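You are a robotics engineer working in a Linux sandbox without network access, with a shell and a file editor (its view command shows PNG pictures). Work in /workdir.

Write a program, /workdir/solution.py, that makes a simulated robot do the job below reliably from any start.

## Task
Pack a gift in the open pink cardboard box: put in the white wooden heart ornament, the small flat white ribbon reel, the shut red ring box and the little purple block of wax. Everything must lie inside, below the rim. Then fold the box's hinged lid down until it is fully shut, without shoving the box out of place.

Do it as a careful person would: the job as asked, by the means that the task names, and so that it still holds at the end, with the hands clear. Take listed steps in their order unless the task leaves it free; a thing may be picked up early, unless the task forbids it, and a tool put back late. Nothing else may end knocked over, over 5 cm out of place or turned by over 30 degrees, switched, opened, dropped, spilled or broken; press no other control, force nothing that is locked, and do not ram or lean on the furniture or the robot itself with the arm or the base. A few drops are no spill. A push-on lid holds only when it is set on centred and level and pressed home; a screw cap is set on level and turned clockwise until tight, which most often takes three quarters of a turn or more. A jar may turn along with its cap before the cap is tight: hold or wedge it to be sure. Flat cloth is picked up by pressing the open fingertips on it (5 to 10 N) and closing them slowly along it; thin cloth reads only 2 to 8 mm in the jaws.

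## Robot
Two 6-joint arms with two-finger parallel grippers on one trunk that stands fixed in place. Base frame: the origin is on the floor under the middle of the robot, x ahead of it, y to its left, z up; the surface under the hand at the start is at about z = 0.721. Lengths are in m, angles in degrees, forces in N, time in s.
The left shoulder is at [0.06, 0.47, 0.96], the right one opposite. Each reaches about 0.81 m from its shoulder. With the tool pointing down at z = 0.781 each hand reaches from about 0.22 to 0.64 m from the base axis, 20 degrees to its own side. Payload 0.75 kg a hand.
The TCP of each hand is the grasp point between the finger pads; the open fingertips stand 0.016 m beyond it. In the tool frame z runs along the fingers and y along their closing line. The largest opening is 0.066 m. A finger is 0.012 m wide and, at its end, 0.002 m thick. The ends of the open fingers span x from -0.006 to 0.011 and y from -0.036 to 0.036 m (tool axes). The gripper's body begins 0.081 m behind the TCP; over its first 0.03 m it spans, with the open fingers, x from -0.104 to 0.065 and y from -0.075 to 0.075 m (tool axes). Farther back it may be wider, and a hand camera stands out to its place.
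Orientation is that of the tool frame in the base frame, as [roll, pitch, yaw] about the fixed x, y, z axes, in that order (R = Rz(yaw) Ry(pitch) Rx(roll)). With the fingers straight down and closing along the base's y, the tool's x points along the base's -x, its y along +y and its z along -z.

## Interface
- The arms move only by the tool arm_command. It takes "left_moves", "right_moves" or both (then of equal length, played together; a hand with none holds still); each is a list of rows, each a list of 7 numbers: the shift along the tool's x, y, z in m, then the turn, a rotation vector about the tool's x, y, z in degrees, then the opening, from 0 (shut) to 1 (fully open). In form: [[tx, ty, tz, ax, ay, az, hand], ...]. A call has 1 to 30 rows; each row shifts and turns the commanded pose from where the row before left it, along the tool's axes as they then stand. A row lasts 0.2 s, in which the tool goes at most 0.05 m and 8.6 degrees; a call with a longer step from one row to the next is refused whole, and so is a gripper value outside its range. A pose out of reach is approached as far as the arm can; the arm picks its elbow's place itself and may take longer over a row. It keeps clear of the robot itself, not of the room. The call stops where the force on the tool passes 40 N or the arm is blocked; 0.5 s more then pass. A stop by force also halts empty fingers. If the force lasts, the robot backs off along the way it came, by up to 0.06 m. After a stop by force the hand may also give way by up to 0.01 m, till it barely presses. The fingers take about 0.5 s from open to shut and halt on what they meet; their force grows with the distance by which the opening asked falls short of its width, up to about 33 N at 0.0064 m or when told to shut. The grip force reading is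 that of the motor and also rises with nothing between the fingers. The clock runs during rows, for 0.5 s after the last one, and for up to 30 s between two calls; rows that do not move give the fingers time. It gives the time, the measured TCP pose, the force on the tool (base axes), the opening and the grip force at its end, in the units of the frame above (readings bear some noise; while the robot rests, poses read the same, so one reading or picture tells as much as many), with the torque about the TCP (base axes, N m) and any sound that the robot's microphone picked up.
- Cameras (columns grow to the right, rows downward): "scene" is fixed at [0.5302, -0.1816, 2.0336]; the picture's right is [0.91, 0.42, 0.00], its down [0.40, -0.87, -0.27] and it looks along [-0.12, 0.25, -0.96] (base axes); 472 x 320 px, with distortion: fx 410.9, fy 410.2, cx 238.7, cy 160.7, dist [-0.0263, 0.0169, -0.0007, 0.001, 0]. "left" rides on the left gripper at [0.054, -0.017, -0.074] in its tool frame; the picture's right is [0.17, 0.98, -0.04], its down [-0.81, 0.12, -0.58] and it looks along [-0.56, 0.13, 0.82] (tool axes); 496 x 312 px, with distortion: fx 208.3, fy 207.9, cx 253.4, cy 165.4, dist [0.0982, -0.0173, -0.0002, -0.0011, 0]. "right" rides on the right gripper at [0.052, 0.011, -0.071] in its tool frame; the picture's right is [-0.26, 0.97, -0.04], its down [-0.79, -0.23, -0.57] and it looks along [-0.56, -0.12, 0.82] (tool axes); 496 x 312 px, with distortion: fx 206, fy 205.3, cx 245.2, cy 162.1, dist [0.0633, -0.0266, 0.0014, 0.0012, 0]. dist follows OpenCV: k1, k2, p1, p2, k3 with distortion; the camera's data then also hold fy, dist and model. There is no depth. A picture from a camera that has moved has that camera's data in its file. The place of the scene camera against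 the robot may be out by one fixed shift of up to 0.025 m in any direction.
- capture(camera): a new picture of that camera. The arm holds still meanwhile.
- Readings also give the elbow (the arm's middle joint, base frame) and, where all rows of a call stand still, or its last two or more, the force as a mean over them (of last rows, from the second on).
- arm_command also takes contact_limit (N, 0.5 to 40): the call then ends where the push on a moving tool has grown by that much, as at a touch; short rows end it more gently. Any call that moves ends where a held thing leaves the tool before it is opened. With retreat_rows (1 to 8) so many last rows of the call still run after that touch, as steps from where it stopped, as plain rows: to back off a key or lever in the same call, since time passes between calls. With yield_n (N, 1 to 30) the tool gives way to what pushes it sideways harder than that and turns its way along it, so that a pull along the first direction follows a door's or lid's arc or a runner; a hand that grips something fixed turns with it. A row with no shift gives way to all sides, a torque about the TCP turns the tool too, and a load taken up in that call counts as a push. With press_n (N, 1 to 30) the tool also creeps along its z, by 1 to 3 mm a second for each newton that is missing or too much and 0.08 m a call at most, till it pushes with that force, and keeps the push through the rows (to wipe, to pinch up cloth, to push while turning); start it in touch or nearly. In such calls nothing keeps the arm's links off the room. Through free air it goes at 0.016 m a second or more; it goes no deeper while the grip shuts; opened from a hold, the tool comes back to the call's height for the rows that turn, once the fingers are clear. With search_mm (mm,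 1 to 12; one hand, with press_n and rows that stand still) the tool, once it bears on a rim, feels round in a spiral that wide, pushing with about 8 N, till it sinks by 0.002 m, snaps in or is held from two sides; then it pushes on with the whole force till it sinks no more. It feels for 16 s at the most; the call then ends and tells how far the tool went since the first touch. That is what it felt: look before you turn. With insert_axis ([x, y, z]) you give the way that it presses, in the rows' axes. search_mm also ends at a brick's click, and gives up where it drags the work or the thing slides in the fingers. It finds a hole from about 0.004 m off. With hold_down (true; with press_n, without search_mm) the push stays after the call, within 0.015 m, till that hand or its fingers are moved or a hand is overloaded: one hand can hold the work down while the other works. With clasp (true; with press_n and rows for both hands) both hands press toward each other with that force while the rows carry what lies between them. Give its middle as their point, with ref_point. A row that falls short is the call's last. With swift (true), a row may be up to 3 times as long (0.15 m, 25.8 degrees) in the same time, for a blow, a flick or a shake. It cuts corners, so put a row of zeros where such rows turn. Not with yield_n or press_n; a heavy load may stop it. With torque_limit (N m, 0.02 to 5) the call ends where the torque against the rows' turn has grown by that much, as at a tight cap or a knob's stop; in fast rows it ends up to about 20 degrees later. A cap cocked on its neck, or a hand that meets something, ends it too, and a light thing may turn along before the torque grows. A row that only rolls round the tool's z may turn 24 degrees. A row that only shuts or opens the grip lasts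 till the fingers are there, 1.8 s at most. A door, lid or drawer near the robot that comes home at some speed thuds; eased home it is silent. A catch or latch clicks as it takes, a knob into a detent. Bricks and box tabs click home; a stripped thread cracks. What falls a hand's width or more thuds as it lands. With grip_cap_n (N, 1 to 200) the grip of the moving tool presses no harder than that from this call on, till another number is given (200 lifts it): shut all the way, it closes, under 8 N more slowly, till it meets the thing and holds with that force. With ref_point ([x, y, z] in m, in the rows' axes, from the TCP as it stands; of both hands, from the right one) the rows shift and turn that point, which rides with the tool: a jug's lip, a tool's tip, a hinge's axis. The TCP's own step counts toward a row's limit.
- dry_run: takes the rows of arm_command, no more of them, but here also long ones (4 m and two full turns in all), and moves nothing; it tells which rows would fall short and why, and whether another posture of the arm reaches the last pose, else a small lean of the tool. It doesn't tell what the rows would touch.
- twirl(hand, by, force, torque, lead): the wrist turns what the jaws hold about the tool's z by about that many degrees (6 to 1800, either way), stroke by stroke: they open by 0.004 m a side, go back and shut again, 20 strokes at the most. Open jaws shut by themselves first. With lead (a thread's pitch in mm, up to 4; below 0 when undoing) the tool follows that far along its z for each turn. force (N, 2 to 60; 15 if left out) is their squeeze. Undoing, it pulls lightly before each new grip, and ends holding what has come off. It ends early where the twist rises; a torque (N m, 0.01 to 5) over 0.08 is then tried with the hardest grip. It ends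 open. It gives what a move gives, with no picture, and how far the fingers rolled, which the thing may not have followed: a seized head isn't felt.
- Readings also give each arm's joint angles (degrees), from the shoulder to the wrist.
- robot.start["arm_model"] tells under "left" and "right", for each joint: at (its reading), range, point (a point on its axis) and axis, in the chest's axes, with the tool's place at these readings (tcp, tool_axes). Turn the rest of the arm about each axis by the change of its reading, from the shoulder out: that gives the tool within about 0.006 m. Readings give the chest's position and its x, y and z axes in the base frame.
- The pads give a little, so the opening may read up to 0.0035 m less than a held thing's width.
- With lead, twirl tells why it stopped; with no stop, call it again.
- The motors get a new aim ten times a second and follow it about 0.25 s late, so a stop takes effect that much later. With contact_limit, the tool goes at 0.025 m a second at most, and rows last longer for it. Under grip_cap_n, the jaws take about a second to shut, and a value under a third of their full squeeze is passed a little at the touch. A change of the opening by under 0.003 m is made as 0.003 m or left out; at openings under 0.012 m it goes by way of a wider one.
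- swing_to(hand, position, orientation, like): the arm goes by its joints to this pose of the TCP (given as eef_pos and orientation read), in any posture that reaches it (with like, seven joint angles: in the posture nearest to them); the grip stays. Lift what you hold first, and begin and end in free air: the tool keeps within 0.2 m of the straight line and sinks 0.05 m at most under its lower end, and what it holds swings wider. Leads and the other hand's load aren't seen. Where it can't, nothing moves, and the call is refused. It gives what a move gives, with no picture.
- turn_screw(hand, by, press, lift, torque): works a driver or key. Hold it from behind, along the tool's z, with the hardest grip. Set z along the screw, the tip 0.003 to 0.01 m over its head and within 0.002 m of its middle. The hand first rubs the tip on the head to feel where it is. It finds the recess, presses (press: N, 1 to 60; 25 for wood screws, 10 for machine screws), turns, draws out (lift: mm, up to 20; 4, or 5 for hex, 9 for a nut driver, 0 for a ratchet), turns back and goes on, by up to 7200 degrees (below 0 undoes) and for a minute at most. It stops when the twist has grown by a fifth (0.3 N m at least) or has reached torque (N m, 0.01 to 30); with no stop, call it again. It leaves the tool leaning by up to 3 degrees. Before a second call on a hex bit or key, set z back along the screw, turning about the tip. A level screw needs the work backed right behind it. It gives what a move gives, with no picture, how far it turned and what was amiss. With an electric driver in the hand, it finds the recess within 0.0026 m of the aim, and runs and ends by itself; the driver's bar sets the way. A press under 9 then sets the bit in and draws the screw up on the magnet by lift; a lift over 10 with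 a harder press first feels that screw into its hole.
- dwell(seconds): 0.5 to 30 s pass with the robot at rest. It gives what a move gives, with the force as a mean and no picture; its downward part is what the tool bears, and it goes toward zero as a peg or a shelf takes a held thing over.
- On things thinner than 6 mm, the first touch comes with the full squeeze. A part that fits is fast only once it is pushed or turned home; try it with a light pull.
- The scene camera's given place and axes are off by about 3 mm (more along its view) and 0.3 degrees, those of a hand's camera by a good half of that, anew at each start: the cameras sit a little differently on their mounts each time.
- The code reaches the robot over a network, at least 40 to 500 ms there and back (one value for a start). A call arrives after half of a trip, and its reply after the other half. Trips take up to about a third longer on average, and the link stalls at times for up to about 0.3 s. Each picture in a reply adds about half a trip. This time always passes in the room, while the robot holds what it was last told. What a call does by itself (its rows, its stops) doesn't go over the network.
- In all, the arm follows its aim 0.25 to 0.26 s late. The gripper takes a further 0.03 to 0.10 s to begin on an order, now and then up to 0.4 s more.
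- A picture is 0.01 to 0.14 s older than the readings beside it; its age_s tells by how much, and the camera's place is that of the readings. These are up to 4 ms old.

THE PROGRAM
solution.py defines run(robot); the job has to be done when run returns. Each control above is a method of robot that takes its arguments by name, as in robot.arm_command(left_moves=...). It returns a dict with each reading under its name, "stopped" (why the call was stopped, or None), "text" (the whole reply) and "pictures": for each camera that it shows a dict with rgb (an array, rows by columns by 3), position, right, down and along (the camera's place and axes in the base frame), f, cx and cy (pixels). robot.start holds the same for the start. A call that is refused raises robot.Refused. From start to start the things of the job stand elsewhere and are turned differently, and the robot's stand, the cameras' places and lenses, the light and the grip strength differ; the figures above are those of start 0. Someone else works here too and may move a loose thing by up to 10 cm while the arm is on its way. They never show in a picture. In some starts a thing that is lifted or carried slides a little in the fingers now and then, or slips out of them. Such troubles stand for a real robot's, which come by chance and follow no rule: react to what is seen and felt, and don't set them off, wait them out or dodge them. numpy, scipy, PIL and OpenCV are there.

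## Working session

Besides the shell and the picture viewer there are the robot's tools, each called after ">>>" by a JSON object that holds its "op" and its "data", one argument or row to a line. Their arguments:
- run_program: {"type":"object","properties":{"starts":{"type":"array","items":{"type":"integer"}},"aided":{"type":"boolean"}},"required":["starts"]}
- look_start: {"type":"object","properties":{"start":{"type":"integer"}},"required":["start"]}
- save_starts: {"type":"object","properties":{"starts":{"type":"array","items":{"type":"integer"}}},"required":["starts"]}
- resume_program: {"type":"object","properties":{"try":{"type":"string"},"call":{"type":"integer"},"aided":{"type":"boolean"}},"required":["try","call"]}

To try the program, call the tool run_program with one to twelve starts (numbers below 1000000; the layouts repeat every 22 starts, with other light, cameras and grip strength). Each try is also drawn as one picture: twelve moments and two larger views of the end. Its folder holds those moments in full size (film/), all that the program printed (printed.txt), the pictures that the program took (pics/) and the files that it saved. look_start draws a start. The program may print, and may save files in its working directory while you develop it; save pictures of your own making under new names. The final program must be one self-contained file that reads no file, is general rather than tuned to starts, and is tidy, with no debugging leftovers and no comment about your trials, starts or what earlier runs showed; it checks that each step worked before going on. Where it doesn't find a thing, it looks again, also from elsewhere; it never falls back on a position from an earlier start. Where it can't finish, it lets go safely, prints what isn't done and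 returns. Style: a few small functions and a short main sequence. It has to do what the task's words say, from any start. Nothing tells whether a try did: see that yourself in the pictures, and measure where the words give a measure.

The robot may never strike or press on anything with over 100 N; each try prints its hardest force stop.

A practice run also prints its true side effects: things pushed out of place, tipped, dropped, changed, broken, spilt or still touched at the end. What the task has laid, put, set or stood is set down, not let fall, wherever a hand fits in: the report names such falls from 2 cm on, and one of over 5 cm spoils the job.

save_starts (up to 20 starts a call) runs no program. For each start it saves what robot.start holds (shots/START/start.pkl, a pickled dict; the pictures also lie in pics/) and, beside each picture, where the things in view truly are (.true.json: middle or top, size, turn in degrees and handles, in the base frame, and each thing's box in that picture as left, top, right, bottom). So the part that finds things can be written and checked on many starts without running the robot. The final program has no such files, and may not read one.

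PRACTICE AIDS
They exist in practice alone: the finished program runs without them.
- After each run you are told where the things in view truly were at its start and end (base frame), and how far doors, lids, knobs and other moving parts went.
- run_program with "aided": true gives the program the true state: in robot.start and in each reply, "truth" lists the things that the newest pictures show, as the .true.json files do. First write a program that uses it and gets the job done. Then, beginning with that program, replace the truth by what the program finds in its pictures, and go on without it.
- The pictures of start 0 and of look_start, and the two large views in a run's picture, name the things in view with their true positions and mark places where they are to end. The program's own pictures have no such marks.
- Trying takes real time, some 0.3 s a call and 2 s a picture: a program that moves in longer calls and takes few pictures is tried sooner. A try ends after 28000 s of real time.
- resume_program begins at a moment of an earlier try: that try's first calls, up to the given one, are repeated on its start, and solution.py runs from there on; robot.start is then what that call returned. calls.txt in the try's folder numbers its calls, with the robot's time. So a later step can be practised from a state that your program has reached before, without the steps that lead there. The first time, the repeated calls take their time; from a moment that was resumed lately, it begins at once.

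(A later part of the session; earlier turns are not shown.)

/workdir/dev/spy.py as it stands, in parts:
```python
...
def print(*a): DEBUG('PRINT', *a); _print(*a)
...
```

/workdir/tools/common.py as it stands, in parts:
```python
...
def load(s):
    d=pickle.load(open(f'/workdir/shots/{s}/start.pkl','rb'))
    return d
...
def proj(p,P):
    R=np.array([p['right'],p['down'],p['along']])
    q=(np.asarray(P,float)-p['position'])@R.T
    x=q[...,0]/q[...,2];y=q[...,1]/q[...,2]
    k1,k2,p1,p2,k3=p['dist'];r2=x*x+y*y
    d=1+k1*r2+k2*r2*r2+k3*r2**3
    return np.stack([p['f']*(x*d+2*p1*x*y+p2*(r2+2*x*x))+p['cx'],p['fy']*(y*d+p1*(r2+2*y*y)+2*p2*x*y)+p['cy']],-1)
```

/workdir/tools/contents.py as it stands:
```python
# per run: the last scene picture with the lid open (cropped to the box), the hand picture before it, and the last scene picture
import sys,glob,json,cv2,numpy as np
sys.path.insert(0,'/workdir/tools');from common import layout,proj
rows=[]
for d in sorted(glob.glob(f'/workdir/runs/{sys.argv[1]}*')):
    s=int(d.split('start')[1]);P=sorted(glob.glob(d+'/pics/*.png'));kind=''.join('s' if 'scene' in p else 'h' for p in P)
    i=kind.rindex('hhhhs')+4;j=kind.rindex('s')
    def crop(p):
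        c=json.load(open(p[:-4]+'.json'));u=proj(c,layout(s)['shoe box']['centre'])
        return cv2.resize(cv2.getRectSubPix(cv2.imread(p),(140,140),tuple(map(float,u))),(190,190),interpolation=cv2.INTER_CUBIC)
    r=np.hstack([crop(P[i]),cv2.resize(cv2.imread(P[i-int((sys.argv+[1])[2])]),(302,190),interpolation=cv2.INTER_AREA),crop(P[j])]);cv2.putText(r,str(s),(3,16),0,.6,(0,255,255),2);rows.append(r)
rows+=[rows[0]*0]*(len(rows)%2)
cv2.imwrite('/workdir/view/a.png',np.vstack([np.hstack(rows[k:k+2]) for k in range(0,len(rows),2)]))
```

View /workdir/view/a.png

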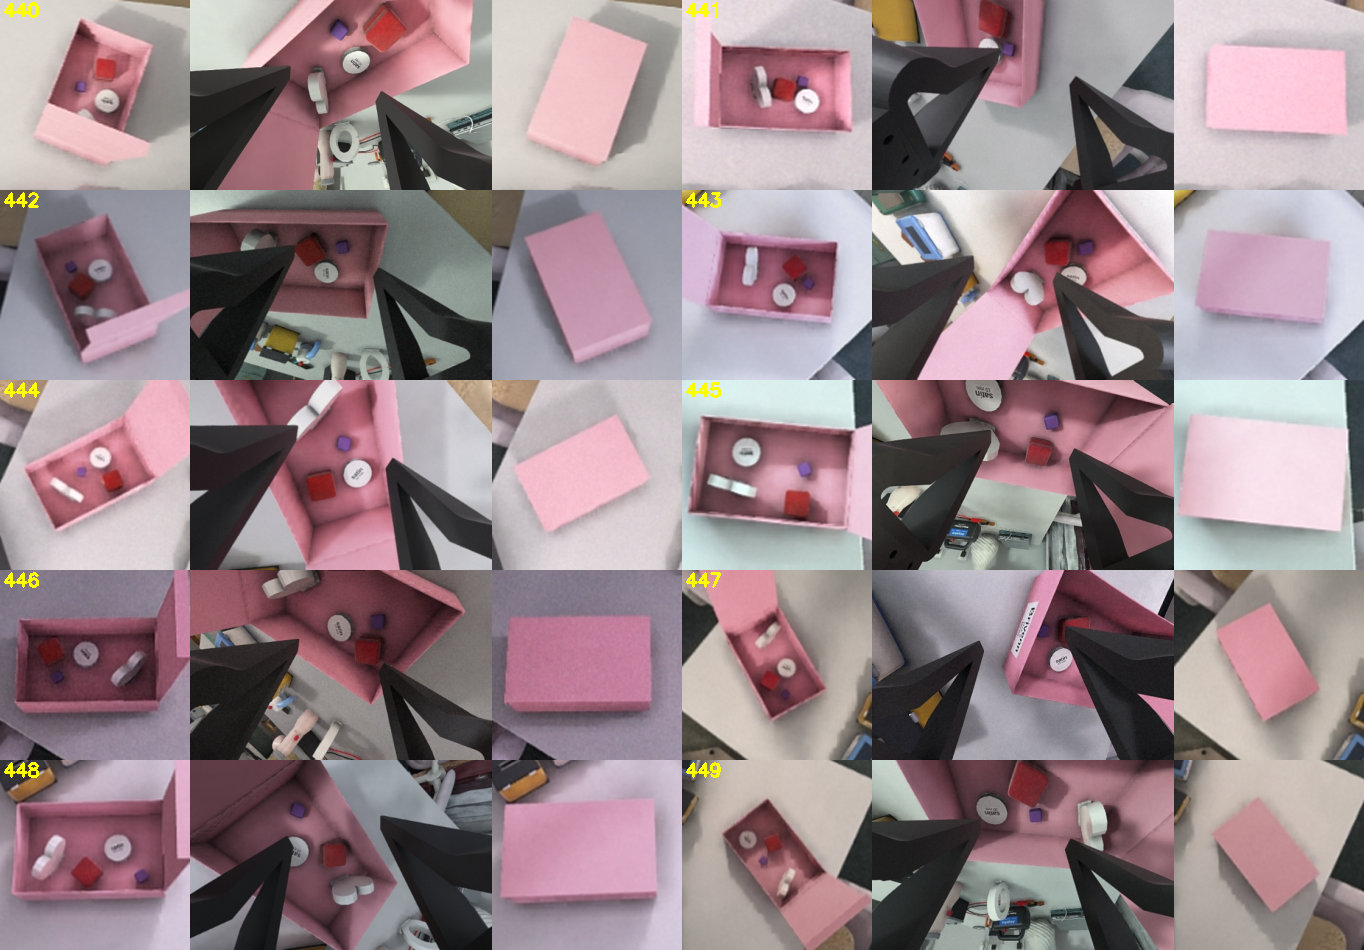

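>>> {"op": "run_program", "data": {
  "starts": [450,451,452,453,454,455]
}}

```text
start 450: the program ran to its end; ended at 453 s after 198 calls; force stops 0; side effects: none; picture: runs/049_start450/film.png
truly, at the start (base frame, m): heart ornament middle [0.296, -0.324, 0.765], turned 180.0 degrees; shoe box middle [0.592, -0.135, 0.772], turned 25.0 degrees; ribbon reel middle [0.293, -0.162, 0.731], turned 118.0 degrees; ring box middle [0.262, -0.024, 0.734], turned 141.0 degrees; wax melt middle [0.319, 0.124, 0.731], turned 134.0 degrees; shoe box lid middle [0.52, 0.022, 0.969], turned to 99.9 degrees (shut 0.0, open 105.0); punch lever middle [0.268, -0.512, 0.922], turned to -0.0 degrees (shut 0.0, open 35.0)
truly, at the end (base frame, m): heart ornament middle [0.616, -0.215, 0.769], turned -151.0 degrees; shoe box middle [0.594, -0.135, 0.772], turned 25.0 degrees; ribbon reel middle [0.562, -0.122, 0.735], turned -72.0 degrees; shoe box lid middle [0.597, -0.141, 0.821], turned to -0.0 degrees (shut 0.0, open 105.0); punch lever middle [0.268, -0.512, 0.922], turned to -0.0 degrees (shut 0.0, open 35.0); label printer lid middle [0.406, -0.405, 0.794], turned to -0.0 degrees (shut 0.0, open 105.0); leather punch press middle [0.269, -0.501, 0.785], turned -6.0 degrees
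truly, parts that move: shoe box lid turns from 0 (shut) to 105 (open) degrees: 99.9 at the start, -0 to 100 on the way, -0 at the end; punch lever turns from 0 (shut) to 35 (open) degrees: -0 at the start, -0 to -0 on the way, -0 at the end; punch ram slides from 0 (shut) to 16 (open) mm: -0 at the start, -0 to -0 on the way, -0 at the end; label printer lid turns from 0 (shut) to 105 (open) degrees: -0 at the start, -0 to -0 on the way, -0 at the end; ring box lid turns from 0 (shut) to 105 (open) degrees: -0 at the start, -0 to -0 on the way, -0 at the end; counting money box lid turns from 0 (shut) to 105 (open) degrees: -0 at the start, -0 to -0 on the way, -0 at the end; bobble remover power slides from 0 (shut) to 14 (open) mm: -0 at the start, -0 to -0 on the way, -0 at the end; cordless clothes steamer power slides from 0 (shut) to 14 (open) mm: 0 at the start, 0 to 0 on the way, 0 at the end

start 451: the program ran to its end; ended at 591 s after 272 calls; force stops 0; side effects: none; picture: runs/049_start451/film.png
truly, at the start (base frame, m): heart ornament middle [0.639, -0.206, 0.768], turned -41.0 degrees; shoe box middle [0.624, 0.09, 0.774], turned 160.0 degrees; ribbon reel middle [0.413, 0.056, 0.734], turned 47.0 degrees; ring box middle [0.448, -0.078, 0.737], turned 116.0 degrees; wax melt middle [0.577, -0.227, 0.734], turned -178.0 degrees; shoe box lid middle [0.561, -0.077, 0.971], turned to 102.4 degrees (shut 0.0, open 105.0)
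truly, at the end (base frame, m): shoe box middle [0.625, 0.09, 0.774], turned 159.0 degrees; shoe box lid middle [0.628, 0.096, 0.823], turned to -0.0 degrees (shut 0.0, open 105.0)
truly, parts that move: shoe box lid turns from 0 (shut) to 105 (open) degrees: 102.4 at the start, -0 to 102.4 on the way, -0 at the end; ring box lid turns from 0 (shut) to 105 (open) degrees: -0 at the start, -0 to -0 on the way, -0 at the end; punch lever turns from 0 (shut) to 35 (open) degrees: -0 at the start, -0 to -0 on the way, -0 at the end; label printer lid turns from 0 (shut) to 105 (open) degrees: -0 at the start, -0 to -0 on the way, -0 at the end; counting money box lid turns from 0 (shut) to 105 (open) degrees: -0 at the start, -0 to -0 on the way, -0 at the end; bobble remover power slides from 0 (shut) to 14 (open) mm: -0 at the start, -0 to -0 on the way, -0 at the end; punch ram slides from 0 (shut) to 16 (open) mm: -0 at the start, -0 to -0 on the way, -0 at the end; label printer print button slides from 0 (shut) to 3 (open) mm: -0 at the start, -0 to -0 on the way, -0 at the end

start 452: the program ran to its end; ended at 566 s after 223 calls; force stops 0; side effects: none; picture: runs/049_start452/film.png
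truly, at the start (base frame, m): heart ornament middle [0.353, -0.048, 0.763], turned 62.0 degrees; shoe box middle [0.597, 0.075, 0.769], turned 156.0 degrees; ribbon reel middle [0.363, 0.095, 0.729], turned -2.0 degrees; ring box middle [0.339, 0.185, 0.732], turned 44.0 degrees; wax melt middle [0.367, 0.263, 0.729], turned -85.0 degrees; shoe box lid middle [0.523, -0.095, 0.964], turned to 105.0 degrees (shut 0.0, open 105.0); punch lever middle [0.335, -0.273, 0.919], turned to -0.0 degrees (shut 0.0, open 35.0); punch ram middle [0.34, -0.225, 0.81], slid to -0.0 (shut 0.0, open 0.016)
truly, at the end (base frame, m): shoe box middle [0.598, 0.075, 0.769], turned 156.0 degrees; shoe box lid middle [0.601, 0.081, 0.818], turned to -0.0 degrees (shut 0.0, open 105.0); punch lever middle [0.335, -0.273, 0.919], turned to -0.0 degrees (shut 0.0, open 35.0)
truly, parts that move: shoe box lid turns from 0 (shut) to 105 (open) degrees: 105 at the start, 0 to 105 on the way, -0 at the end; punch lever turns from 0 (shut) to 35 (open) degrees: -0 at the start, -0 to -0 on the way, -0 at the end; punch ram slides from 0 (shut) to 16 (open) mm: -0 at the start, -0 to -0 on the way, -0 at the end; ring box lid turns from 0 (shut) to 105 (open) degrees: -0 at the start, -0 to -0 on the way, -0 at the end; label printer lid turns from 0 (shut) to 105 (open) degrees: -0 at the start, -0 to -0 on the way, -0 at the end; counting money box lid turns from 0 (shut) to 105 (open) degrees: -0 at the start, -0 to -0 on the way, -0 at the end; label printer print button slides from 0 (shut) to 3 (open) mm: -0 at the start, -0 to -0 on the way, -0 at the end; bobble remover power slides from 0 (shut) to 14 (open) mm: -0 at the start, -0 to -0 on the way, -0 at the end
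Trouble: the ring box is not where it was

start 453: the program ran to its end; ended at 896 s after 341 calls; force stops 0; side effects: none; picture: runs/049_start453/film.png
truly, at the start (base frame, m): heart ornament middle [0.269, -0.24, 0.766], turned 57.0 degrees; shoe box middle [0.59, -0.104, 0.773], turned 42.0 degrees; ribbon reel middle [0.359, 0.031, 0.732], turned 157.0 degrees; ring box middle [0.322, -0.141, 0.735], turned -134.0 degrees; wax melt middle [0.307, -0.042, 0.732], turned -103.0 degrees; shoe box lid middle [0.465, 0.033, 0.967], turned to 105.0 degrees (shut 0.0, open 105.0); punch lever middle [0.305, -0.475, 0.923], turned to -0.0 degrees (shut 0.0, open 35.0)
truly, at the end (base frame, m): heart ornament middle [0.657, -0.158, 0.77], turned -138.0 degrees; shoe box middle [0.59, -0.104, 0.773], turned 42.0 degrees; shoe box lid middle [0.595, -0.109, 0.822], turned to -0.0 degrees (shut 0.0, open 105.0); punch lever middle [0.305, -0.475, 0.923], turned to -0.0 degrees (shut 0.0, open 35.0); punch ram middle [0.308, -0.427, 0.813], slid to -0.0 (shut 0.0, open 0.016); leather punch press middle [0.306, -0.464, 0.786], turned -3.0 degrees
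truly, parts that move: shoe box lid turns from 0 (shut) to 105 (open) degrees: 105 at the start, -0 to 105 on the way, -0 at the end; punch lever turns from 0 (shut) to 35 (open) degrees: -0 at the start, -0 to -0 on the way, -0 at the end; punch ram slides from 0 (shut) to 16 (open) mm: -0 at the start, -0 to -0 on the way, -0 at the end; label printer lid turns from 0 (shut) to 105 (open) degrees: -0 at the start, -0 to -0 on the way, -0 at the end; ring box lid turns from 0 (shut) to 105 (open) degrees: -0 at the start, -0 to -0 on the way, -0 at the end; counting money box lid turns from 0 (shut) to 105 (open) degrees: -0 at the start, -0 to -0 on the way, -0 at the end; bobble remover power slides from 0 (shut) to 14 (open) mm: -0 at the start, -0 to -0 on the way, -0 at the end; label printer print button slides from 0 (shut) to 3 (open) mm: -0 at the start, -0 to -0 on the way, -0 at the end
Trouble: the reel slipped out of the fingers
Trouble: the reel slipped out of the fingers
Trouble: the reel slipped out of the fingers
Trouble: the reel is not where it was

start 454: the program ran to its end; ended at 476 s after 173 calls; force stops 0; side effects: none; picture: runs/049_start454/film.png
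truly, at the start (base frame, m): heart ornament middle [0.403, -0.208, 0.763], turned -142.0 degrees; shoe box middle [0.445, 0.147, 0.77], turned -163.0 degrees; ribbon reel middle [0.335, -0.058, 0.729], turned -149.0 degrees; ring box middle [0.29, 0.052, 0.732], turned 159.0 degrees; wax melt middle [0.267, 0.142, 0.729], turned 56.0 degrees; shoe box lid middle [0.498, -0.031, 0.964], turned to 105.0 degrees (shut 0.0, open 105.0); punch lever middle [0.359, -0.391, 0.92], turned to -0.0 degrees (shut 0.0, open 35.0); punch ram middle [0.355, -0.342, 0.81], slid to -0.0 (shut 0.0, open 0.016); leather punch press middle [0.358, -0.38, 0.783], turned 5.0 degrees; label printer lid middle [0.475, -0.272, 0.792], turned to -0.0 degrees (shut 0.0, open 105.0)
truly, at the end (base frame, m): shoe box middle [0.445, 0.146, 0.77], turned -163.0 degrees; shoe box lid middle [0.443, 0.153, 0.819], turned to -0.0 degrees (shut 0.0, open 105.0); punch lever middle [0.359, -0.391, 0.92], turned to -0.0 degrees (shut 0.0, open 35.0); punch ram middle [0.355, -0.342, 0.81], slid to -0.0 (shut 0.0, open 0.016)
truly, parts that move: shoe box lid turns from 0 (shut) to 105 (open) degrees: 105 at the start, -0 to 105 on the way, -0 at the end; punch lever turns from 0 (shut) to 35 (open) degrees: -0 at the start, -0 to -0 on the way, -0 at the end; punch ram slides from 0 (shut) to 16 (open) mm: -0 at the start, -0 to -0 on the way, -0 at the end; label printer lid turns from 0 (shut) to 105 (open) degrees: -0 at the start, -0 to -0 on the way, -0 at the end; ring box lid turns from 0 (shut) to 105 (open) degrees: -0 at the start, -0 to -0 on the way, -0 at the end; label printer print button slides from 0 (shut) to 3 (open) mm: -0 at the start, -0 to -0 on the way, -0 at the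 end; counting money box lid turns from 0 (shut) to 105 (open) degrees: -0 at the start, -0 to -0 on the way, -0 at the end; label printer power button slides from 0 (shut) to 3 (open) mm: -0 at the start, -0 to -0 on the way, -0 at the end

start 455: the program ran to its end; ended at 476 s after 208 calls; force stops 0; side effects: none; picture: runs/049_start455/film.png
truly, at the start (base frame, m): heart ornament middle [0.424, -0.272, 0.753], turned -171.0 degrees; shoe box middle [0.61, -0.064, 0.76], turned 18.0 degrees; ribbon reel middle [0.373, -0.183, 0.719], turned -101.0 degrees; ring box middle [0.364, -0.09, 0.722], turned 63.0 degrees; wax melt middle [0.357, 0.058, 0.719], turned -178.0 degrees; shoe box lid middle [0.554, 0.105, 0.956], turned to 102.2 degrees (shut 0.0, open 105.0)
truly, at the end (base frame, m): heart ornament middle [0.577, -0.013, 0.757], turned -159.0 degrees; shoe box middle [0.611, -0.064, 0.76], turned 18.0 degrees; ribbon reel middle [0.615, -0.136, 0.723], turned 11.0 degrees; shoe box lid middle [0.613, -0.071, 0.809], turned to -0.0 degrees (shut 0.0, open 105.0); punch lever middle [0.349, -0.501, 0.91], turned to -0.0 degrees (shut 0.0, open 35.0); punch ram middle [0.353, -0.453, 0.8], slid to -0.0 (shut 0.0, open 0.016)
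truly, parts that move: shoe box lid turns from 0 (shut) to 105 (open) degrees: 102.2 at the start, 0 to 102.2 on the way, -0 at the end; punch lever turns from 0 (shut) to 35 (open) degrees: -0 at the start, -0 to -0 on the way, -0 at the end; punch ram slides from 0 (shut) to 16 (open) mm: -0 at the start, -0 to -0 on the way, -0 at the end; ring box lid turns from 0 (shut) to 105 (open) degrees: -0 at the start, -0 to -0 on the way, -0 at the end; label printer lid turns from 0 (shut) to 105 (open) degrees: -0 at the start, -0 to -0 on the way, -0 at the end; counting money box lid turns from 0 (shut) to 105 (open) degrees: -0 at the start, -0 to -0 on the way, -0 at the end; cordless clothes steamer power slides from 0 (shut) to 14 (open) mm: 0 at the start, 0 to 0 on the way, 0 at the end; label printer print button slides from 0 (shut) to 3 (open) mm: -0 at the start, -0 to -0 on the way, -0 at the end
```

>>> {"op": "run_program", "data": {
  "starts": [456,457,458,459,460,461]
}}

```text
start 456: the program ran to its end; ended at 686 s after 273 calls; force stops 0; side effects: none; picture: runs/050_start456/film.png
truly, at the start (base frame, m): heart ornament middle [0.639, -0.25, 0.758], turned -106.0 degrees; shoe box middle [0.531, 0.068, 0.765], turned -44.0 degrees; ribbon reel middle [0.617, -0.102, 0.724], turned -141.0 degrees; ring box middle [0.441, -0.133, 0.727], turned -73.0 degrees; wax melt middle [0.372, -0.044, 0.724], turned -70.0 degrees; shoe box lid middle [0.66, 0.201, 0.959], turned to 105.0 degrees (shut 0.0, open 105.0)
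truly, at the end (base frame, m): shoe box middle [0.532, 0.068, 0.765], turned -44.0 degrees; shoe box lid middle [0.527, 0.063, 0.814], turned to -0.0 degrees (shut 0.0, open 105.0)
truly, parts that move: shoe box lid turns from 0 (shut) to 105 (open) degrees: 105 at the start, 0 to 105 on the way, -0 at the end; ring box lid turns from 0 (shut) to 105 (open) degrees: -0 at the start, -0 to -0 on the way, -0 at the end; label printer lid turns from 0 (shut) to 105 (open) degrees: -0 at the start, -0 to -0 on the way, -0 at the end; punch lever turns from 0 (shut) to 35 (open) degrees: -0 at the start, -0 to -0 on the way, -0 at the end; punch ram slides from 0 (shut) to 16 (open) mm: -0 at the start, -0 to -0 on the way, -0 at the end; counting money box lid turns from 0 (shut) to 105 (open) degrees: -0 at the start, -0 to -0 on the way, -0 at the end; bobble remover power slides from 0 (shut) to 14 (open) mm: -0 at the start, -0 to -0 on the way, -0 at the end; left armrest turns from 0 (shut) to 90 (open) degrees: -0 at the start, -0 to -0 on the way, -0 at the end

start 457: the program ran to its end; ended at 474 s after 196 calls; force stops 0; side effects: none; picture: runs/050_start457/film.png
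truly, at the start (base frame, m): heart ornament middle [0.28, -0.248, 0.764], turned -68.0 degrees; shoe box middle [0.535, -0.014, 0.77], turned -25.0 degrees; ribbon reel middle [0.303, -0.124, 0.729], turned 83.0 degrees; ring box middle [0.356, -0.043, 0.732], turned 41.0 degrees; wax melt middle [0.317, 0.147, 0.729], turned 97.0 degrees; shoe box lid middle [0.613, 0.154, 0.964], turned to 105.0 degrees (shut 0.0, open 105.0); punch lever middle [0.284, -0.508, 0.92], turned to -0.0 degrees (shut 0.0, open 35.0); punch ram middle [0.287, -0.459, 0.81], slid to -0.0 (shut 0.0, open 0.016); label printer lid middle [0.431, -0.406, 0.792], turned to -0.0 degrees (shut 0.0, open 105.0); leather punch press middle [0.285, -0.497, 0.783], turned -3.0 degrees; label printer middle [0.43, -0.432, 0.753], turned -2.0 degrees; counting money box lid middle [0.565, -0.405, 0.807], turned to -0.0 degrees (shut 0.0, open 105.0); label printer power button middle [0.469, -0.465, 0.743], slid to -0.0 (shut 0.0, open 0.003); label printer print button middle [0.468, -0.487, 0.743], slid to -0.0 (shut 0.0, open 0.003)
truly, at the end (base frame, m): heart ornament middle [0.542, -0.096, 0.768], turned -145.0 degrees; shoe box middle [0.536, -0.013, 0.77], turned -25.0 degrees; ribbon reel middle [0.575, 0.01, 0.733], turned 79.0 degrees; ring box middle [0.481, -0.054, 0.736], turned 65.0 degrees; wax melt middle [0.532, 0.056, 0.733], turned -114.0 degrees; shoe box lid middle [0.533, -0.019, 0.819], turned to -0.0 degrees (shut 0.0, open 105.0); punch lever middle [0.284, -0.508, 0.92], turned to -0.0 degrees (shut 0.0, open 35.0); punch ram middle [0.287, -0.459, 0.81], slid to -0.0 (shut 0.0, open 0.016); leather punch press middle [0.285, -0.497, 0.783], turned -3.0 degrees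; label printer lid middle [0.431, -0.406, 0.792], turned to -0.0 degrees (shut 0.0, open 105.0)
truly, parts that move: shoe box lid turns from 0 (shut) to 105 (open) degrees: 105 at the start, -0 to 105 on the way, -0 at the end; punch lever turns from 0 (shut) to 35 (open) degrees: -0 at the start, -0 to -0 on the way, -0 at the end; punch ram slides from 0 (shut) to 16 (open) mm: -0 at the start, -0 to -0 on the way, -0 at the end; label printer lid turns from 0 (shut) to 105 (open) degrees: -0 at the start, -0 to -0 on the way, -0 at the end; counting money box lid turns from 0 (shut) to 105 (open) degrees: -0 at the start, -0 to -0 on the way, -0 at the end; label printer power button slides from 0 (shut) to 3 (open) mm: -0 at the start, -0 to -0 on the way, -0 at the end; label printer print button slides from 0 (shut) to 3 (open) mm: -0 at the start, -0 to -0 on the way, -0 at the end; ring box lid turns from 0 (shut) to 105 (open) degrees: -0 at the start, -0 to -0 on the way, -0 at the end

start 458: the program ran to its end; ended at 553 s after 232 calls; force stops 1, the hardest at 40 N; side effects: none; picture: runs/050_start458/film.png
truly, at the start (base frame, m): heart ornament middle [0.377, -0.095, 0.756], turned -40.0 degrees; shoe box middle [0.615, 0.099, 0.762], turned 180.0 degrees; ribbon reel middle [0.333, 0.159, 0.722], turned 64.0 degrees; ring box middle [0.344, 0.25, 0.725], turned 145.0 degrees; wax melt middle [0.466, 0.254, 0.722], turned 136.0 degrees; shoe box lid middle [0.615, -0.078, 0.959], turned to 101.9 degrees (shut 0.0, open 105.0); punch lever middle [0.362, -0.325, 0.912], turned to -0.0 degrees (shut 0.0, open 35.0); punch ram middle [0.361, -0.277, 0.803], slid to -0.0 (shut 0.0, open 0.016)
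truly, at the end (base frame, m): shoe box middle [0.616, 0.099, 0.762], turned 180.0 degrees; shoe box lid middle [0.616, 0.106, 0.811], turned to -0.0 degrees (shut 0.0, open 105.0); punch lever middle [0.362, -0.325, 0.912], turned to -0.0 degrees (shut 0.0, open 35.0)
truly, parts that move: shoe box lid turns from 0 (shut) to 105 (open) degrees: 101.9 at the start, -0 to 101.9 on the way, -0 at the end; punch lever turns from 0 (shut) to 35 (open) degrees: -0 at the start, -0 to -0 on the way, -0 at the end; punch ram slides from 0 (shut) to 16 (open) mm: -0 at the start, -0 to -0 on the way, -0 at the end; ring box lid turns from 0 (shut) to 105 (open) degrees: -0 at the start, -0 to -0 on the way, -0 at the end; label printer lid turns from 0 (shut) to 105 (open) degrees: -0 at the start, -0 to -0 on the way, -0 at the end; counting money box lid turns from 0 (shut) to 105 (open) degrees: -0 at the start, -0 to -0 on the way, -0 at the end; label printer print button slides from 0 (shut) to 3 (open) mm: -0 at the start, -0 to -0 on the way, -0 at the end; bobble remover power slides from 0 (shut) to 14 (open) mm: -0 at the start, -0 to -0 on the way, -0 at the end
Trouble: the box has moved

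start 459: the program ran to its end; ended at 514 s after 222 calls; force stops 0; side effects: none; picture: runs/050_start459/film.png
truly, at the start (base frame, m): heart ornament middle [0.313, -0.206, 0.766], turned 82.0 degrees; shoe box middle [0.583, -0.049, 0.772], turned 4.0 degrees; ribbon reel middle [0.328, -0.037, 0.731], turned -72.0 degrees; wax melt middle [0.366, -0.097, 0.731], turned 90.0 degrees; shoe box lid middle [0.569, 0.125, 0.969], turned to 100.6 degrees (shut 0.0, open 105.0); punch lever middle [0.317, -0.438, 0.922], turned to -0.0 degrees (shut 0.0, open 35.0); punch ram middle [0.319, -0.39, 0.812], slid to -0.0 (shut 0.0, open 0.016)
truly, at the end (base frame, m): heart ornament middle [0.582, 0.011, 0.77], turned -161.0 degrees; shoe box middle [0.583, -0.05, 0.772], turned 4.0 degrees; ribbon reel middle [0.617, -0.053, 0.735], turned -175.0 degrees; wax melt middle [0.555, -0.111, 0.735], turned -176.0 degrees; shoe box lid middle [0.583, -0.057, 0.821], turned to -0.0 degrees (shut 0.0, open 105.0); punch lever middle [0.317, -0.438, 0.922], turned to -0.0 degrees (shut 0.0, open 35.0)
truly, parts that move: shoe box lid turns from 0 (shut) to 105 (open) degrees: 100.6 at the start, 0 to 100.7 on the way, -0 at the end; punch lever turns from 0 (shut) to 35 (open) degrees: -0 at the start, -0 to -0 on the way, -0 at the end; punch ram slides from 0 (shut) to 16 (open) mm: -0 at the start, -0 to -0 on the way, -0 at the end; ring box lid turns from 0 (shut) to 105 (open) degrees: -0 at the start, -0 to -0 on the way, -0 at the end; label printer lid turns from 0 (shut) to 105 (open) degrees: -0 at the start, -0 to -0 on the way, -0 at the end; counting money box lid turns from 0 (shut) to 105 (open) degrees: -0 at the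 start, -0 to -0 on the way, -0 at the end; label printer print button slides from 0 (shut) to 3 (open) mm: -0 at the start, -0 to -0 on the way, -0 at the end; cordless clothes steamer power slides from 0 (shut) to 14 (open) mm: 0 at the start, 0 to 0 on the way, 0 at the end
Trouble: the ring box is not where it was

start 460: the program ran to its end; ended at 604 s after 216 calls; force stops 0; side effects: none; picture: runs/050_start460/film.png
truly, at the start (base frame, m): heart ornament middle [0.328, -0.323, 0.758], turned 64.0 degrees; shoe box middle [0.572, 0.026, 0.764], turned -19.0 degrees; ribbon reel middle [0.344, -0.2, 0.723], turned 17.0 degrees; wax melt middle [0.321, -0.052, 0.723], turned 52.0 degrees; shoe box lid middle [0.626, 0.183, 0.963], turned to 97.5 degrees (shut 0.0, open 105.0); punch lever middle [0.399, -0.516, 0.914], turned to -0.0 degrees (shut 0.0, open 35.0)
truly, at the end (base frame, m): shoe box middle [0.572, 0.026, 0.764], turned -19.0 degrees; shoe box lid middle [0.57, 0.019, 0.813], turned to -0.0 degrees (shut 0.0, open 105.0); punch lever middle [0.399, -0.516, 0.914], turned to -0.0 degrees (shut 0.0, open 35.0); punch ram middle [0.387, -0.469, 0.805], slid to -0.0 (shut 0.0, open 0.016)
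truly, parts that move: shoe box lid turns from 0 (shut) to 105 (open) degrees: 97.5 at the start, -0 to 97.7 on the way, -0 at the end; punch lever turns from 0 (shut) to 35 (open) degrees: -0 at the start, -0 to -0 on the way, -0 at the end; punch ram slides from 0 (shut) to 16 (open) mm: -0 at the start, -0 to -0 on the way, -0 at the end; ring box lid turns from 0 (shut) to 105 (open) degrees: -0 at the start, -0 to -0 on the way, -0 at the end; label printer lid turns from 0 (shut) to 105 (open) degrees: -0 at the start, -0 to -0 on the way, -0 at the end; counting money box lid turns from 0 (shut) to 105 (open) degrees: -0 at the start, -0 to -0 on the way, -0 at the end; bobble remover power slides from 0 (shut) to 14 (open) mm: -0 at the start, -0 to -0 on the way, -0 at the end; label printer print button slides from 0 (shut) to 3 (open) mm: -0 at the start, -0 to -0 on the way, -0 at the end

start 461: the program ran to its end; ended at 572 s after 226 calls; force stops 0; side effects: none; picture: runs/050_start461/film.png
truly, at the start (base frame, m): heart ornament middle [0.388, -0.209, 0.76], turned 98.0 degrees; shoe box middle [0.517, -0.033, 0.766], turned 16.0 degrees; ribbon reel middle [0.331, 0.071, 0.726], turned -47.0 degrees; ring box middle [0.291, -0.131, 0.729], turned 86.0 degrees; wax melt middle [0.301, -0.036, 0.726], turned 67.0 degrees; shoe box lid middle [0.466, 0.145, 0.961], turned to 105.0 degrees (shut 0.0, open 105.0); punch lever middle [0.3, -0.437, 0.916], turned to -0.0 degrees (shut 0.0, open 35.0); punch ram middle [0.302, -0.388, 0.807], slid to -0.0 (shut 0.0, open 0.016); label printer lid middle [0.43, -0.335, 0.788], turned to -0.0 degrees (shut 0.0, open 105.0); leather punch press middle [0.3, -0.426, 0.779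], turned -3.0 degrees; leather tab middle [0.386, -0.503, 0.72], turned -3.0 degrees
truly, at the end (base frame, m): shoe box middle [0.523, 0.036, 0.766], turned 19.0 degrees; shoe box lid middle [0.525, 0.03, 0.815], turned to -0.0 degrees (shut 0.0, open 105.0); punch lever middle [0.3, -0.437, 0.916], turned to -0.0 degrees (shut 0.0, open 35.0); punch ram middle [0.302, -0.388, 0.807], slid to -0.0 (shut 0.0, open 0.016)
truly, parts that move: shoe box lid turns from 0 (shut) to 105 (open) degrees: 105 at the start, -0 to 105 on the way, -0 at the end; punch lever turns from 0 (shut) to 35 (open) degrees: -0 at the start, -0 to -0 on the way, -0 at the end; punch ram slides from 0 (shut) to 16 (open) mm: -0 at the start, -0 to -0 on the way, -0 at the end; label printer lid turns from 0 (shut) to 105 (open) degrees: -0 at the start, -0 to -0 on the way, -0 at the end; ring box lid turns from 0 (shut) to 105 (open) degrees: -0 at the start, -0 to -0 on the way, -0 at the end; counting money box lid turns from 0 (shut) to 105 (open) degrees: -0 at the start, -0 to -0 on the way, -0 at the end; bobble remover power slides from 0 (shut) to 14 (open) mm: 0 at the start, 0 to 0 on the way, 0 at the end; counting money box clear button slides from 0 (shut) to 3 (open) mm: -0 at the start, -0 to -0 on the way, -0 at the end
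Trouble: the box has moved
```

```bash
cd /workdir; export OMP_NUM_THREADS=1; python3 tools/contents.py '0[45][09]_start4[56]'; cp view/a.png view/c2.png
python3 - <<'E'
import sys,glob,json,cv2,numpy as np
sys.path.insert(0,'tools');from common import layout,proj
d='runs/050_start461'
P=sorted(glob.glob(d+'/pics/*scene*.png')); print(len(P),[p.split('/')[-1][:3] for p in P])
T=[]
for p in P[:18]:
    c=json.load(open(p[:-4]+'.json'));u=proj(c,[0.45,0,0.766])
    t=cv2.getRectSubPix(cv2.imread(p),(240,220),tuple(map(float,u)));cv2.putText(t,p.split('/')[-1][:3],(3,16),0,.6,(0,255,255),2);T.append(t)
T+=[T[0]*0]*(-len(T)%6)
cv2.imwrite('view/b.png',np.vstack([np.hstack(T[k:k+6]) for k in range(0,len(T),6)]))
E
```

```text
26 ['000', '006', '047', '050', '055', '082', '085', '091', '093', '112', '115', '125', '127', '140', '143', '151', '154', '172', '175', '184', '187', '219', '224', '232', '238', '248']
```

View /workdir/view/c2.png

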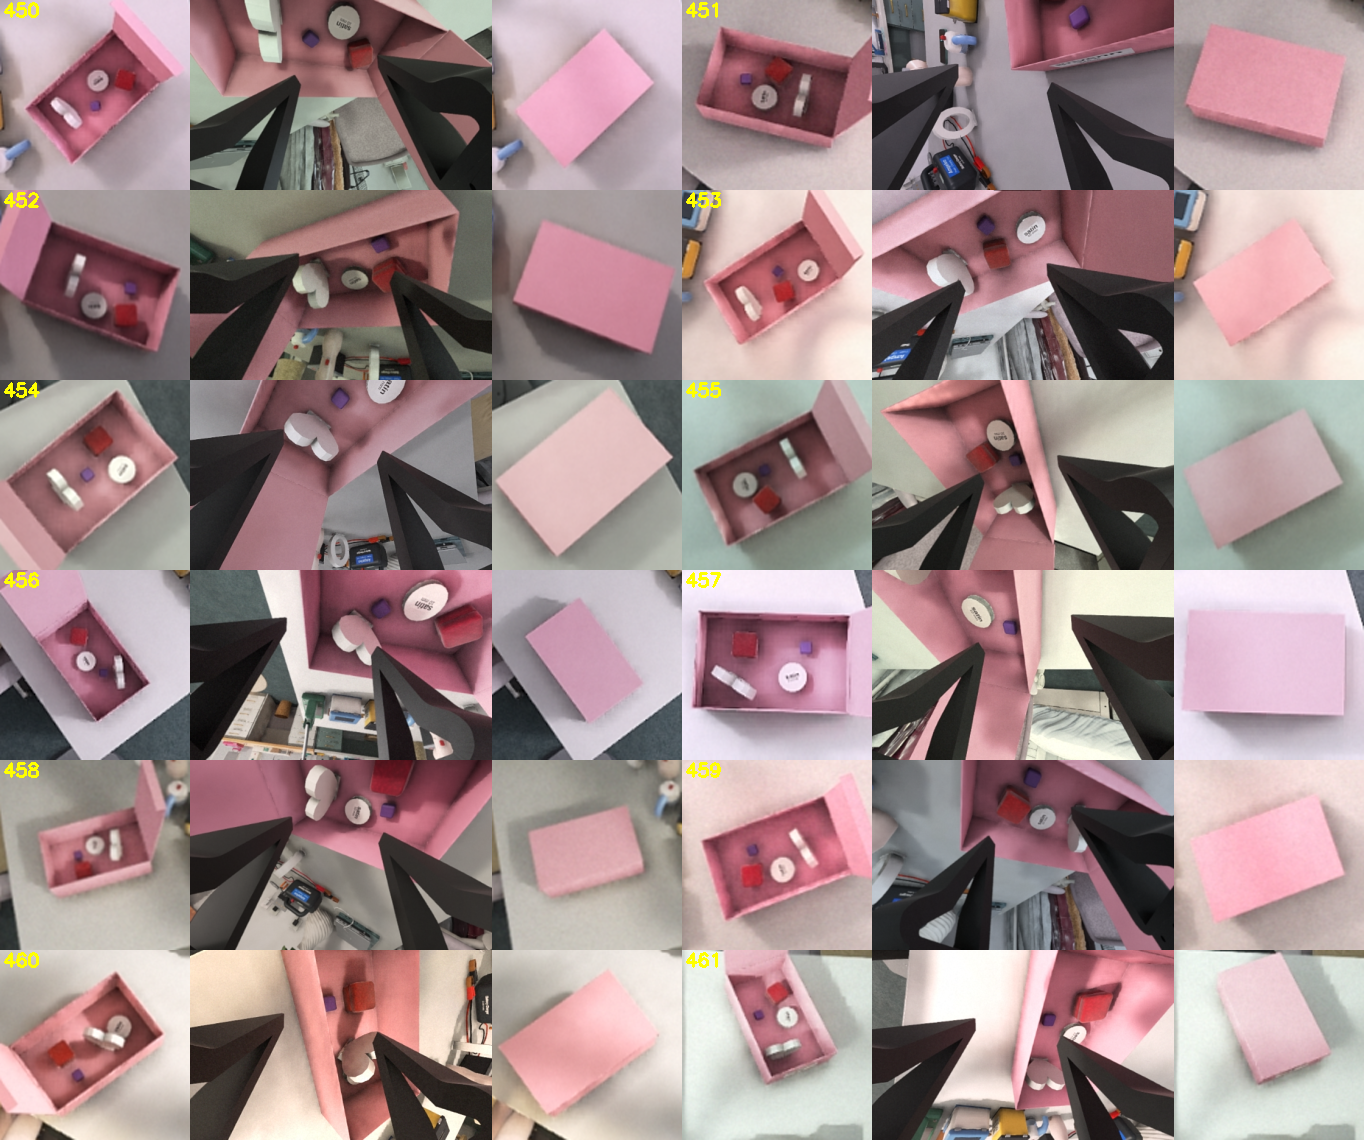

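View /workdir/view/b.png

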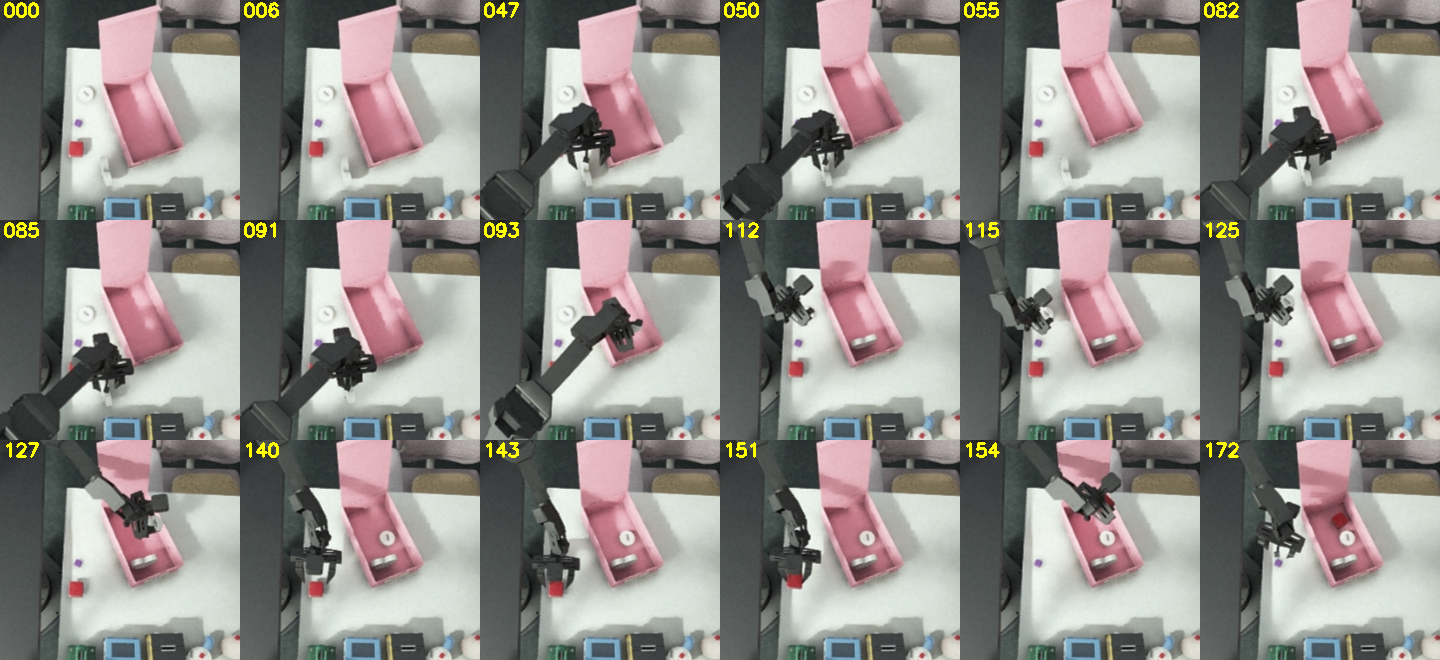

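```bash
cd /workdir; for r in 048_start446 050_start458; do echo $r; awk '{printf "%s:%s%s ", $1, substr($4,1,1), int($2)} NF>4 {printf "[%s] ", $0}' runs/$r/calls.txt; echo; done; ls runs/050_start458/pics | grep png | tr '\n' ' ' | sed 's/.png//g;s/_scene/S/g;s/_left/L/g;s/_right/R/g'; echo; cat tools/build.sh; cat dev/spy.py | head -80; cat tools/brief.py
```

```text
048_start446
1:a1 2:a3 3:s4 4:s5 5:c5 6:a8 7:c8 8:a11 9:c11 10:a15 11:a17 12:c18 13:a20 14:c20 15:a24 16:a35 17:c36 18:a42 19:c42 20:a48 21:c49 22:a56 23:a61 24:c61 25:a69 26:a73 27:c73 28:a77 29:c77 30:a80 31:c81 32:a88 33:a90 34:c90 35:a127 36:a129 37:c129 38:c130 39:a132 40:c133 41:c133 42:a135 43:a138 44:a139 45:a143 46:a144 47:a147 48:a150 49:c151 50:a157 51:c158 52:c158 53:a160 54:a162 55:a165 56:a166 57:a168 58:a170 59:a171 60:a173 61:a177 62:a180 63:c181 64:a193 65:a198 66:c198 67:c199 68:a202 69:c202 70:c203 71:a205 72:a208 73:a210 74:a213 75:c214 76:a221 77:a227 78:c227 79:c228 80:a230 81:a232 82:a233 83:a236 84:a238 85:a240 86:a242 87:a243 88:a245 89:a247 90:a251 91:a254 92:c254 93:a263 94:c264 95:c264 96:a267 97:c268 98:c268 99:a271 100:a273 101:a275 102:a277 103:a280 104:a283 105:c284 106:a289 107:c289 108:c290 109:a292 110:a295 111:a296 112:a298 113:a300 114:a304 115:a307 116:c307 117:a315 118:c315 119:c316 120:a319 121:c319 122:c319 123:a322 124:a323 125:a326 126:a329 127:a331 128:a335 129:c335 130:a341 131:c341 132:c342 133:a344 134:a346 135:a348 136:a352 137:a353 138:a355 139:a357 140:a358 141:a360 142:a364 143:a367 144:c368 145:a371 146:c371 147:a374 148:c374 149:a381 150:a386 151:c386 152:c387 153:a390 154:c390 155:c391 156:a393 157:a394 158:a397 159:a400 160:a401 161:a404 162:a407 163:c408 164:a414 165:c414 166:c415 167:a417 168:a419 169:a422 170:a424 171:a425 172:a427 173:a431 174:a433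 175:c433 176:a440 177:a445 178:c445 179:c446 180:a449 181:c449 182:c450 183:a452 184:a454 185:a456 186:a459 187:a462 188:a465 189:c465 190:a471 191:c471 192:c472 193:a474 194:a477 195:a479 196:a481 197:a483 198:a486 199:a487 200:a489 201:a491 202:a494 203:a497 204:c497 205:a500 206:c500 207:a503 208:c503 209:a507 210:c507 211:a510 212:c511 213:a514 214:c515 215:a518 216:c518 217:a521 218:c521 219:a525 220:c525 221:a528 222:c528 223:a531 224:c531 225:a536 226:s537 227:c538 228:a542 229:c543 230:a551 231:a555 232:a560 233:c560 234:a564 235:a567 236:a570 237:a574 238:a576 239:a581 240:a584 241:c584 242:a590 243:c590 244:a596 245:a601 246:c601 247:a605 248:a606 249:a607 250:a608 251:a609 252:a611 253:a612 254:a613 255:a614 256:a617 257:a621 258:a624 259:c624 260:a630 261:c630 262:a635 
050_start458
1:a2 2:a4 3:s5 4:s6 5:c6 6:a8 7:c8 8:a11 9:c11 10:a14 11:a17 12:c17 13:a19 14:c19 15:a23 16:a34 17:c34 18:a40 19:c40 20:a44 21:c44 22:a48 23:c48 24:a55 25:a60 26:c60 27:a64 28:c64 29:a67 30:c67 31:a75 32:a76 33:c76 34:a111 35:a118 36:a119 37:c120 38:c120 39:a122 40:c122 41:c123 42:a125 43:a128 44:a130 45:a133 46:c133 47:a139 48:c139 49:c139 50:a141 51:a142 52:a145 53:a147 54:a148 55:a150 56:a151 57:a153 58:a157 59:a162 60:c162 61:a171 62:c171 63:c172 64:a175 65:c175 66:c175 67:a177 68:a179 69:a181 70:a184 71:c184 72:a191 73:a192 74:c192 75:c193 76:a195 77:a196 78:a199 79:a201 80:a202 81:a205 82:a208 83:a212 84:c212 85:a218 86:c218 87:c219 88:a221 89:c222 90:c222 91:a224 92:a225 93:a228 94:a230 95:a231 96:a233 97:a236 98:c236 99:a243 100:a245 101:c245 102:c246 103:a247 104:a250 105:a252 106:a253 107:a255 108:a257 109:a261 110:a266 111:c266 112:a268 113:c268 114:a271 115:c271 116:a278 117:c278 118:c278 119:a281 120:c281 121:c282 122:a283 123:a285 124:a288 125:a291 126:c291 127:a296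 128:c297 129:c297 130:a302 131:c302 132:c303 133:a305 134:a306 135:a309 136:a311 137:a313 138:a315 139:a319 140:a321 141:c321 142:a326 143:c326 144:a332 145:c332 146:a335 147:c335 148:a340 149:c340 150:a346 151:c347 152:a353 153:a357 154:c357 155:a361 156:c361 157:a368 158:c368 159:a374 160:c374 161:a387 162:a392 163:c392 164:c392 165:a395 166:c395 167:c396 168:a398 169:a400 170:a402 171:a405 172:a408 173:a410 174:a413 175:a417 176:c417 177:a423 178:c423 179:c423 180:a425 181:a428 182:a429 183:a431 184:a433 185:a436 186:a439 187:c439 188:a442 189:c442 190:a446 191:c446 192:a449 193:c449 194:a453 195:c453 196:a455 197:c455 198:a458 199:c458 200:a463 201:c463 202:a469 203:c469 204:a478 205:a482 206:a487 207:c487 208:a491 209:a493 210:a496 211:a498 212:a501 213:a504 214:a509 215:s510 216:a512 217:c512 218:a517 219:c517 220:a523 221:a527 222:c527 223:a531 224:a532 225:a533 226:a535 227:a540 228:a543 229:c543 230:a548 231:c548 232:a552 
000L 000R 000S 006S 008L 010L 015R 017R 022L 025L 027L 030L 034R 037R 039R 043R 049S 050L 052S 053L 059S 061S 062L 075L 078S 079L 081S 082L 088S 091S 092L 102L 105S 106L 108S 109L 118S 121S 122L 132L 134L 136L 139S 140L 142S 143L 148S 150S 151S 153S 154L 164L 166S 168L 170L 172L 175L 178R 180R 183R 185R 189S 190L 192S 193L 203S 205S 206L 214L 216L 219L 221L 223L 225L 227L 229S 231L 235S 245S 247L 250S 257S 259L 
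#!/bin/bash
cd /workdir; cat src/[a-z]_*.py dev/spy.py > solution.py; python3 -c "import solution"; rm -rf __pycache__


# ---- development only
import pickle, time, traceback
np.set_printoptions(precision=2, suppress=True, linewidth=220)
NOTES, SPY = [], [None]
def DEBUG(*a):
    NOTES.append(f'[{len(SPY[0].log)-1}] ' + ' '.join(f'{x:.3g}' if isinstance(x, float) else str(x) for x in a))
class Spy:
    def __init__(s, robot):
        if len(robot.start.get('pictures') or ()) < 3: robot.start['pictures'] = {c: robot.capture(camera=c)['pictures'][c] for c in ('scene', 'left', 'right')}
        s.robot, s.start, s.Refused, s.log, s.seen = robot, robot.start, robot.Refused, [('start', {}, robot.start)], []
    def __getattr__(s, name):
        def call(**kw):
            assert len(s.log) < 520
            r = getattr(s.robot, name)(**kw); s.log.append((name, kw, r))
            extra = [l for l in r.get('text', '').split('\n') if l and not l.startswith(('t:', 'left_', 'right_', 'chest', 'stops so far', 'stopped in')) and 'joints allow' not in l] if name != 'capture' else []
            if extra or r.get('stopped'): DEBUG('ROBOT', r.get('stopped'), extra)
            if name == 'capture': r['pictures'][kw['camera']]['i'] = len(s.log) - 1
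            news = []
            for t in r.get('truth', []):
                if t['name'] in ('heart ornament', 'ribbon reel', 'ring box', 'wax melt', 'shoe box', 'shoe box lid'):
                    now = np.array([t['now']] if 'now' in t else [*np.array(t['centre']) * 1e3, t['yaw'], t['tilt']]).round().astype(int)
                    if abs(now - s.truth.get(t['name'], -999)).max() > 1:
                        s.truth[t['name']] = now; news.append(t['name'].replace('shoe box lid', 'lid').replace('shoe ', '')[:4] + ' ' + ' '.join(map(str, now)))
            if news: DEBUG('TRUE', '; '.join(news))
            return r
        return call
    truth = {}
_init, _observe, _run, _print = View.__init__, observe, run, print
def _init2(s, picture, *a):
    _init(s, picture, *a); s.i = picture.get('i')
View.__init__ = _init2
def print(*a): DEBUG('PRINT', *a); _print(*a)
def observe(world, view):
    state = lambda: {k: pickle.loads(pickle.dumps(v)) for k, v in {**world.__dict__, 'lie': {n: tuple(l) for n, l in world.lie.items()}}.items() if k not in ('room', 'litter')}
    before = state(); m = _observe(world, view)
    if view.i == len(SPY[0].log) - 1:
        SPY[0].seen.append((view.i, before, state(), m, np.packbits(view.open)))
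        DEBUG('see', view.camera[0], ' '.join(f'{n[:4]}:{v:.2f}' for n, v in m.items()), f"lid {world.x[1] / DEG:.1f}")
    return m
def run(robot):
    spy = SPY[0] = Spy(robot); t = time.process_time()
    try: _run(spy)
    except Exception: print(traceback.format_exc()[-600 if "Assert" not in traceback.format_exc() else -40:])
    DEBUG('cpu', time.process_time() - t)
    pickle.dump(spy.log, open('log.pkl', 'wb')); pickle.dump(spy.seen, open('seen.pkl', 'wb')); open('notes.txt', 'w').write('\n'.join(NOTES) + '\n')
# compact digest of a run's notes
import sys,re,glob
for pat in sys.argv[1:]:
  for d in sorted(glob.glob(f'/workdir/runs/{pat}*'),key=lambda d:int(d.split('start')[1])):
    try: L=open(d+'/notes.txt').read().split('\n')
    except Exception: print(d,'no notes');continue
    out=[];lid=None;npress=0
    for l in L:
        m=re.match(r'\[(\d+)\] (.*)',l)
        if not m:
            if l.strip(): out.append(l[:200])
            continue
        i,t=m.groups()
        if t.startswith('plan'): p=t.replace('ring box','ring').split();out.append(f'{p[1][:4]}/{p[2][0]}{p[5]}({float(p[3]):.1f},{float(p[4]):.1f})')
        elif t.startswith('PRINT'): out.append(f'\n    [{i}] !!{t[6:110]}')
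        elif t.startswith('ROBOT'): out.append(f'<{i} '+t[6:].replace('None ','').replace('heard: ','')[:70]+'>')
        elif t.startswith('stroke') and 'cost' not in t: out.append('S'+t.split()[1][0]+t[t.rindex('['):].replace(' ','_').replace('__','_'))
        elif t.startswith('gauge'): out.append('g'+t.split()[1]);lid=1
        elif t.startswith('see') and lid: lid-=1;out.append('>'+t.split()[-1])
        elif t.startswith('press'): out[-1]+='.'
        elif t.startswith('TRUE') and 'lid' in t and int(i)>1: out.append('T'+re.search(r'lid (-?\d+)',t).group(1))
        elif t.startswith('cpu'): out.append(f'calls {i}')
    print(d.split('/')[-1],' '.join(out))
```

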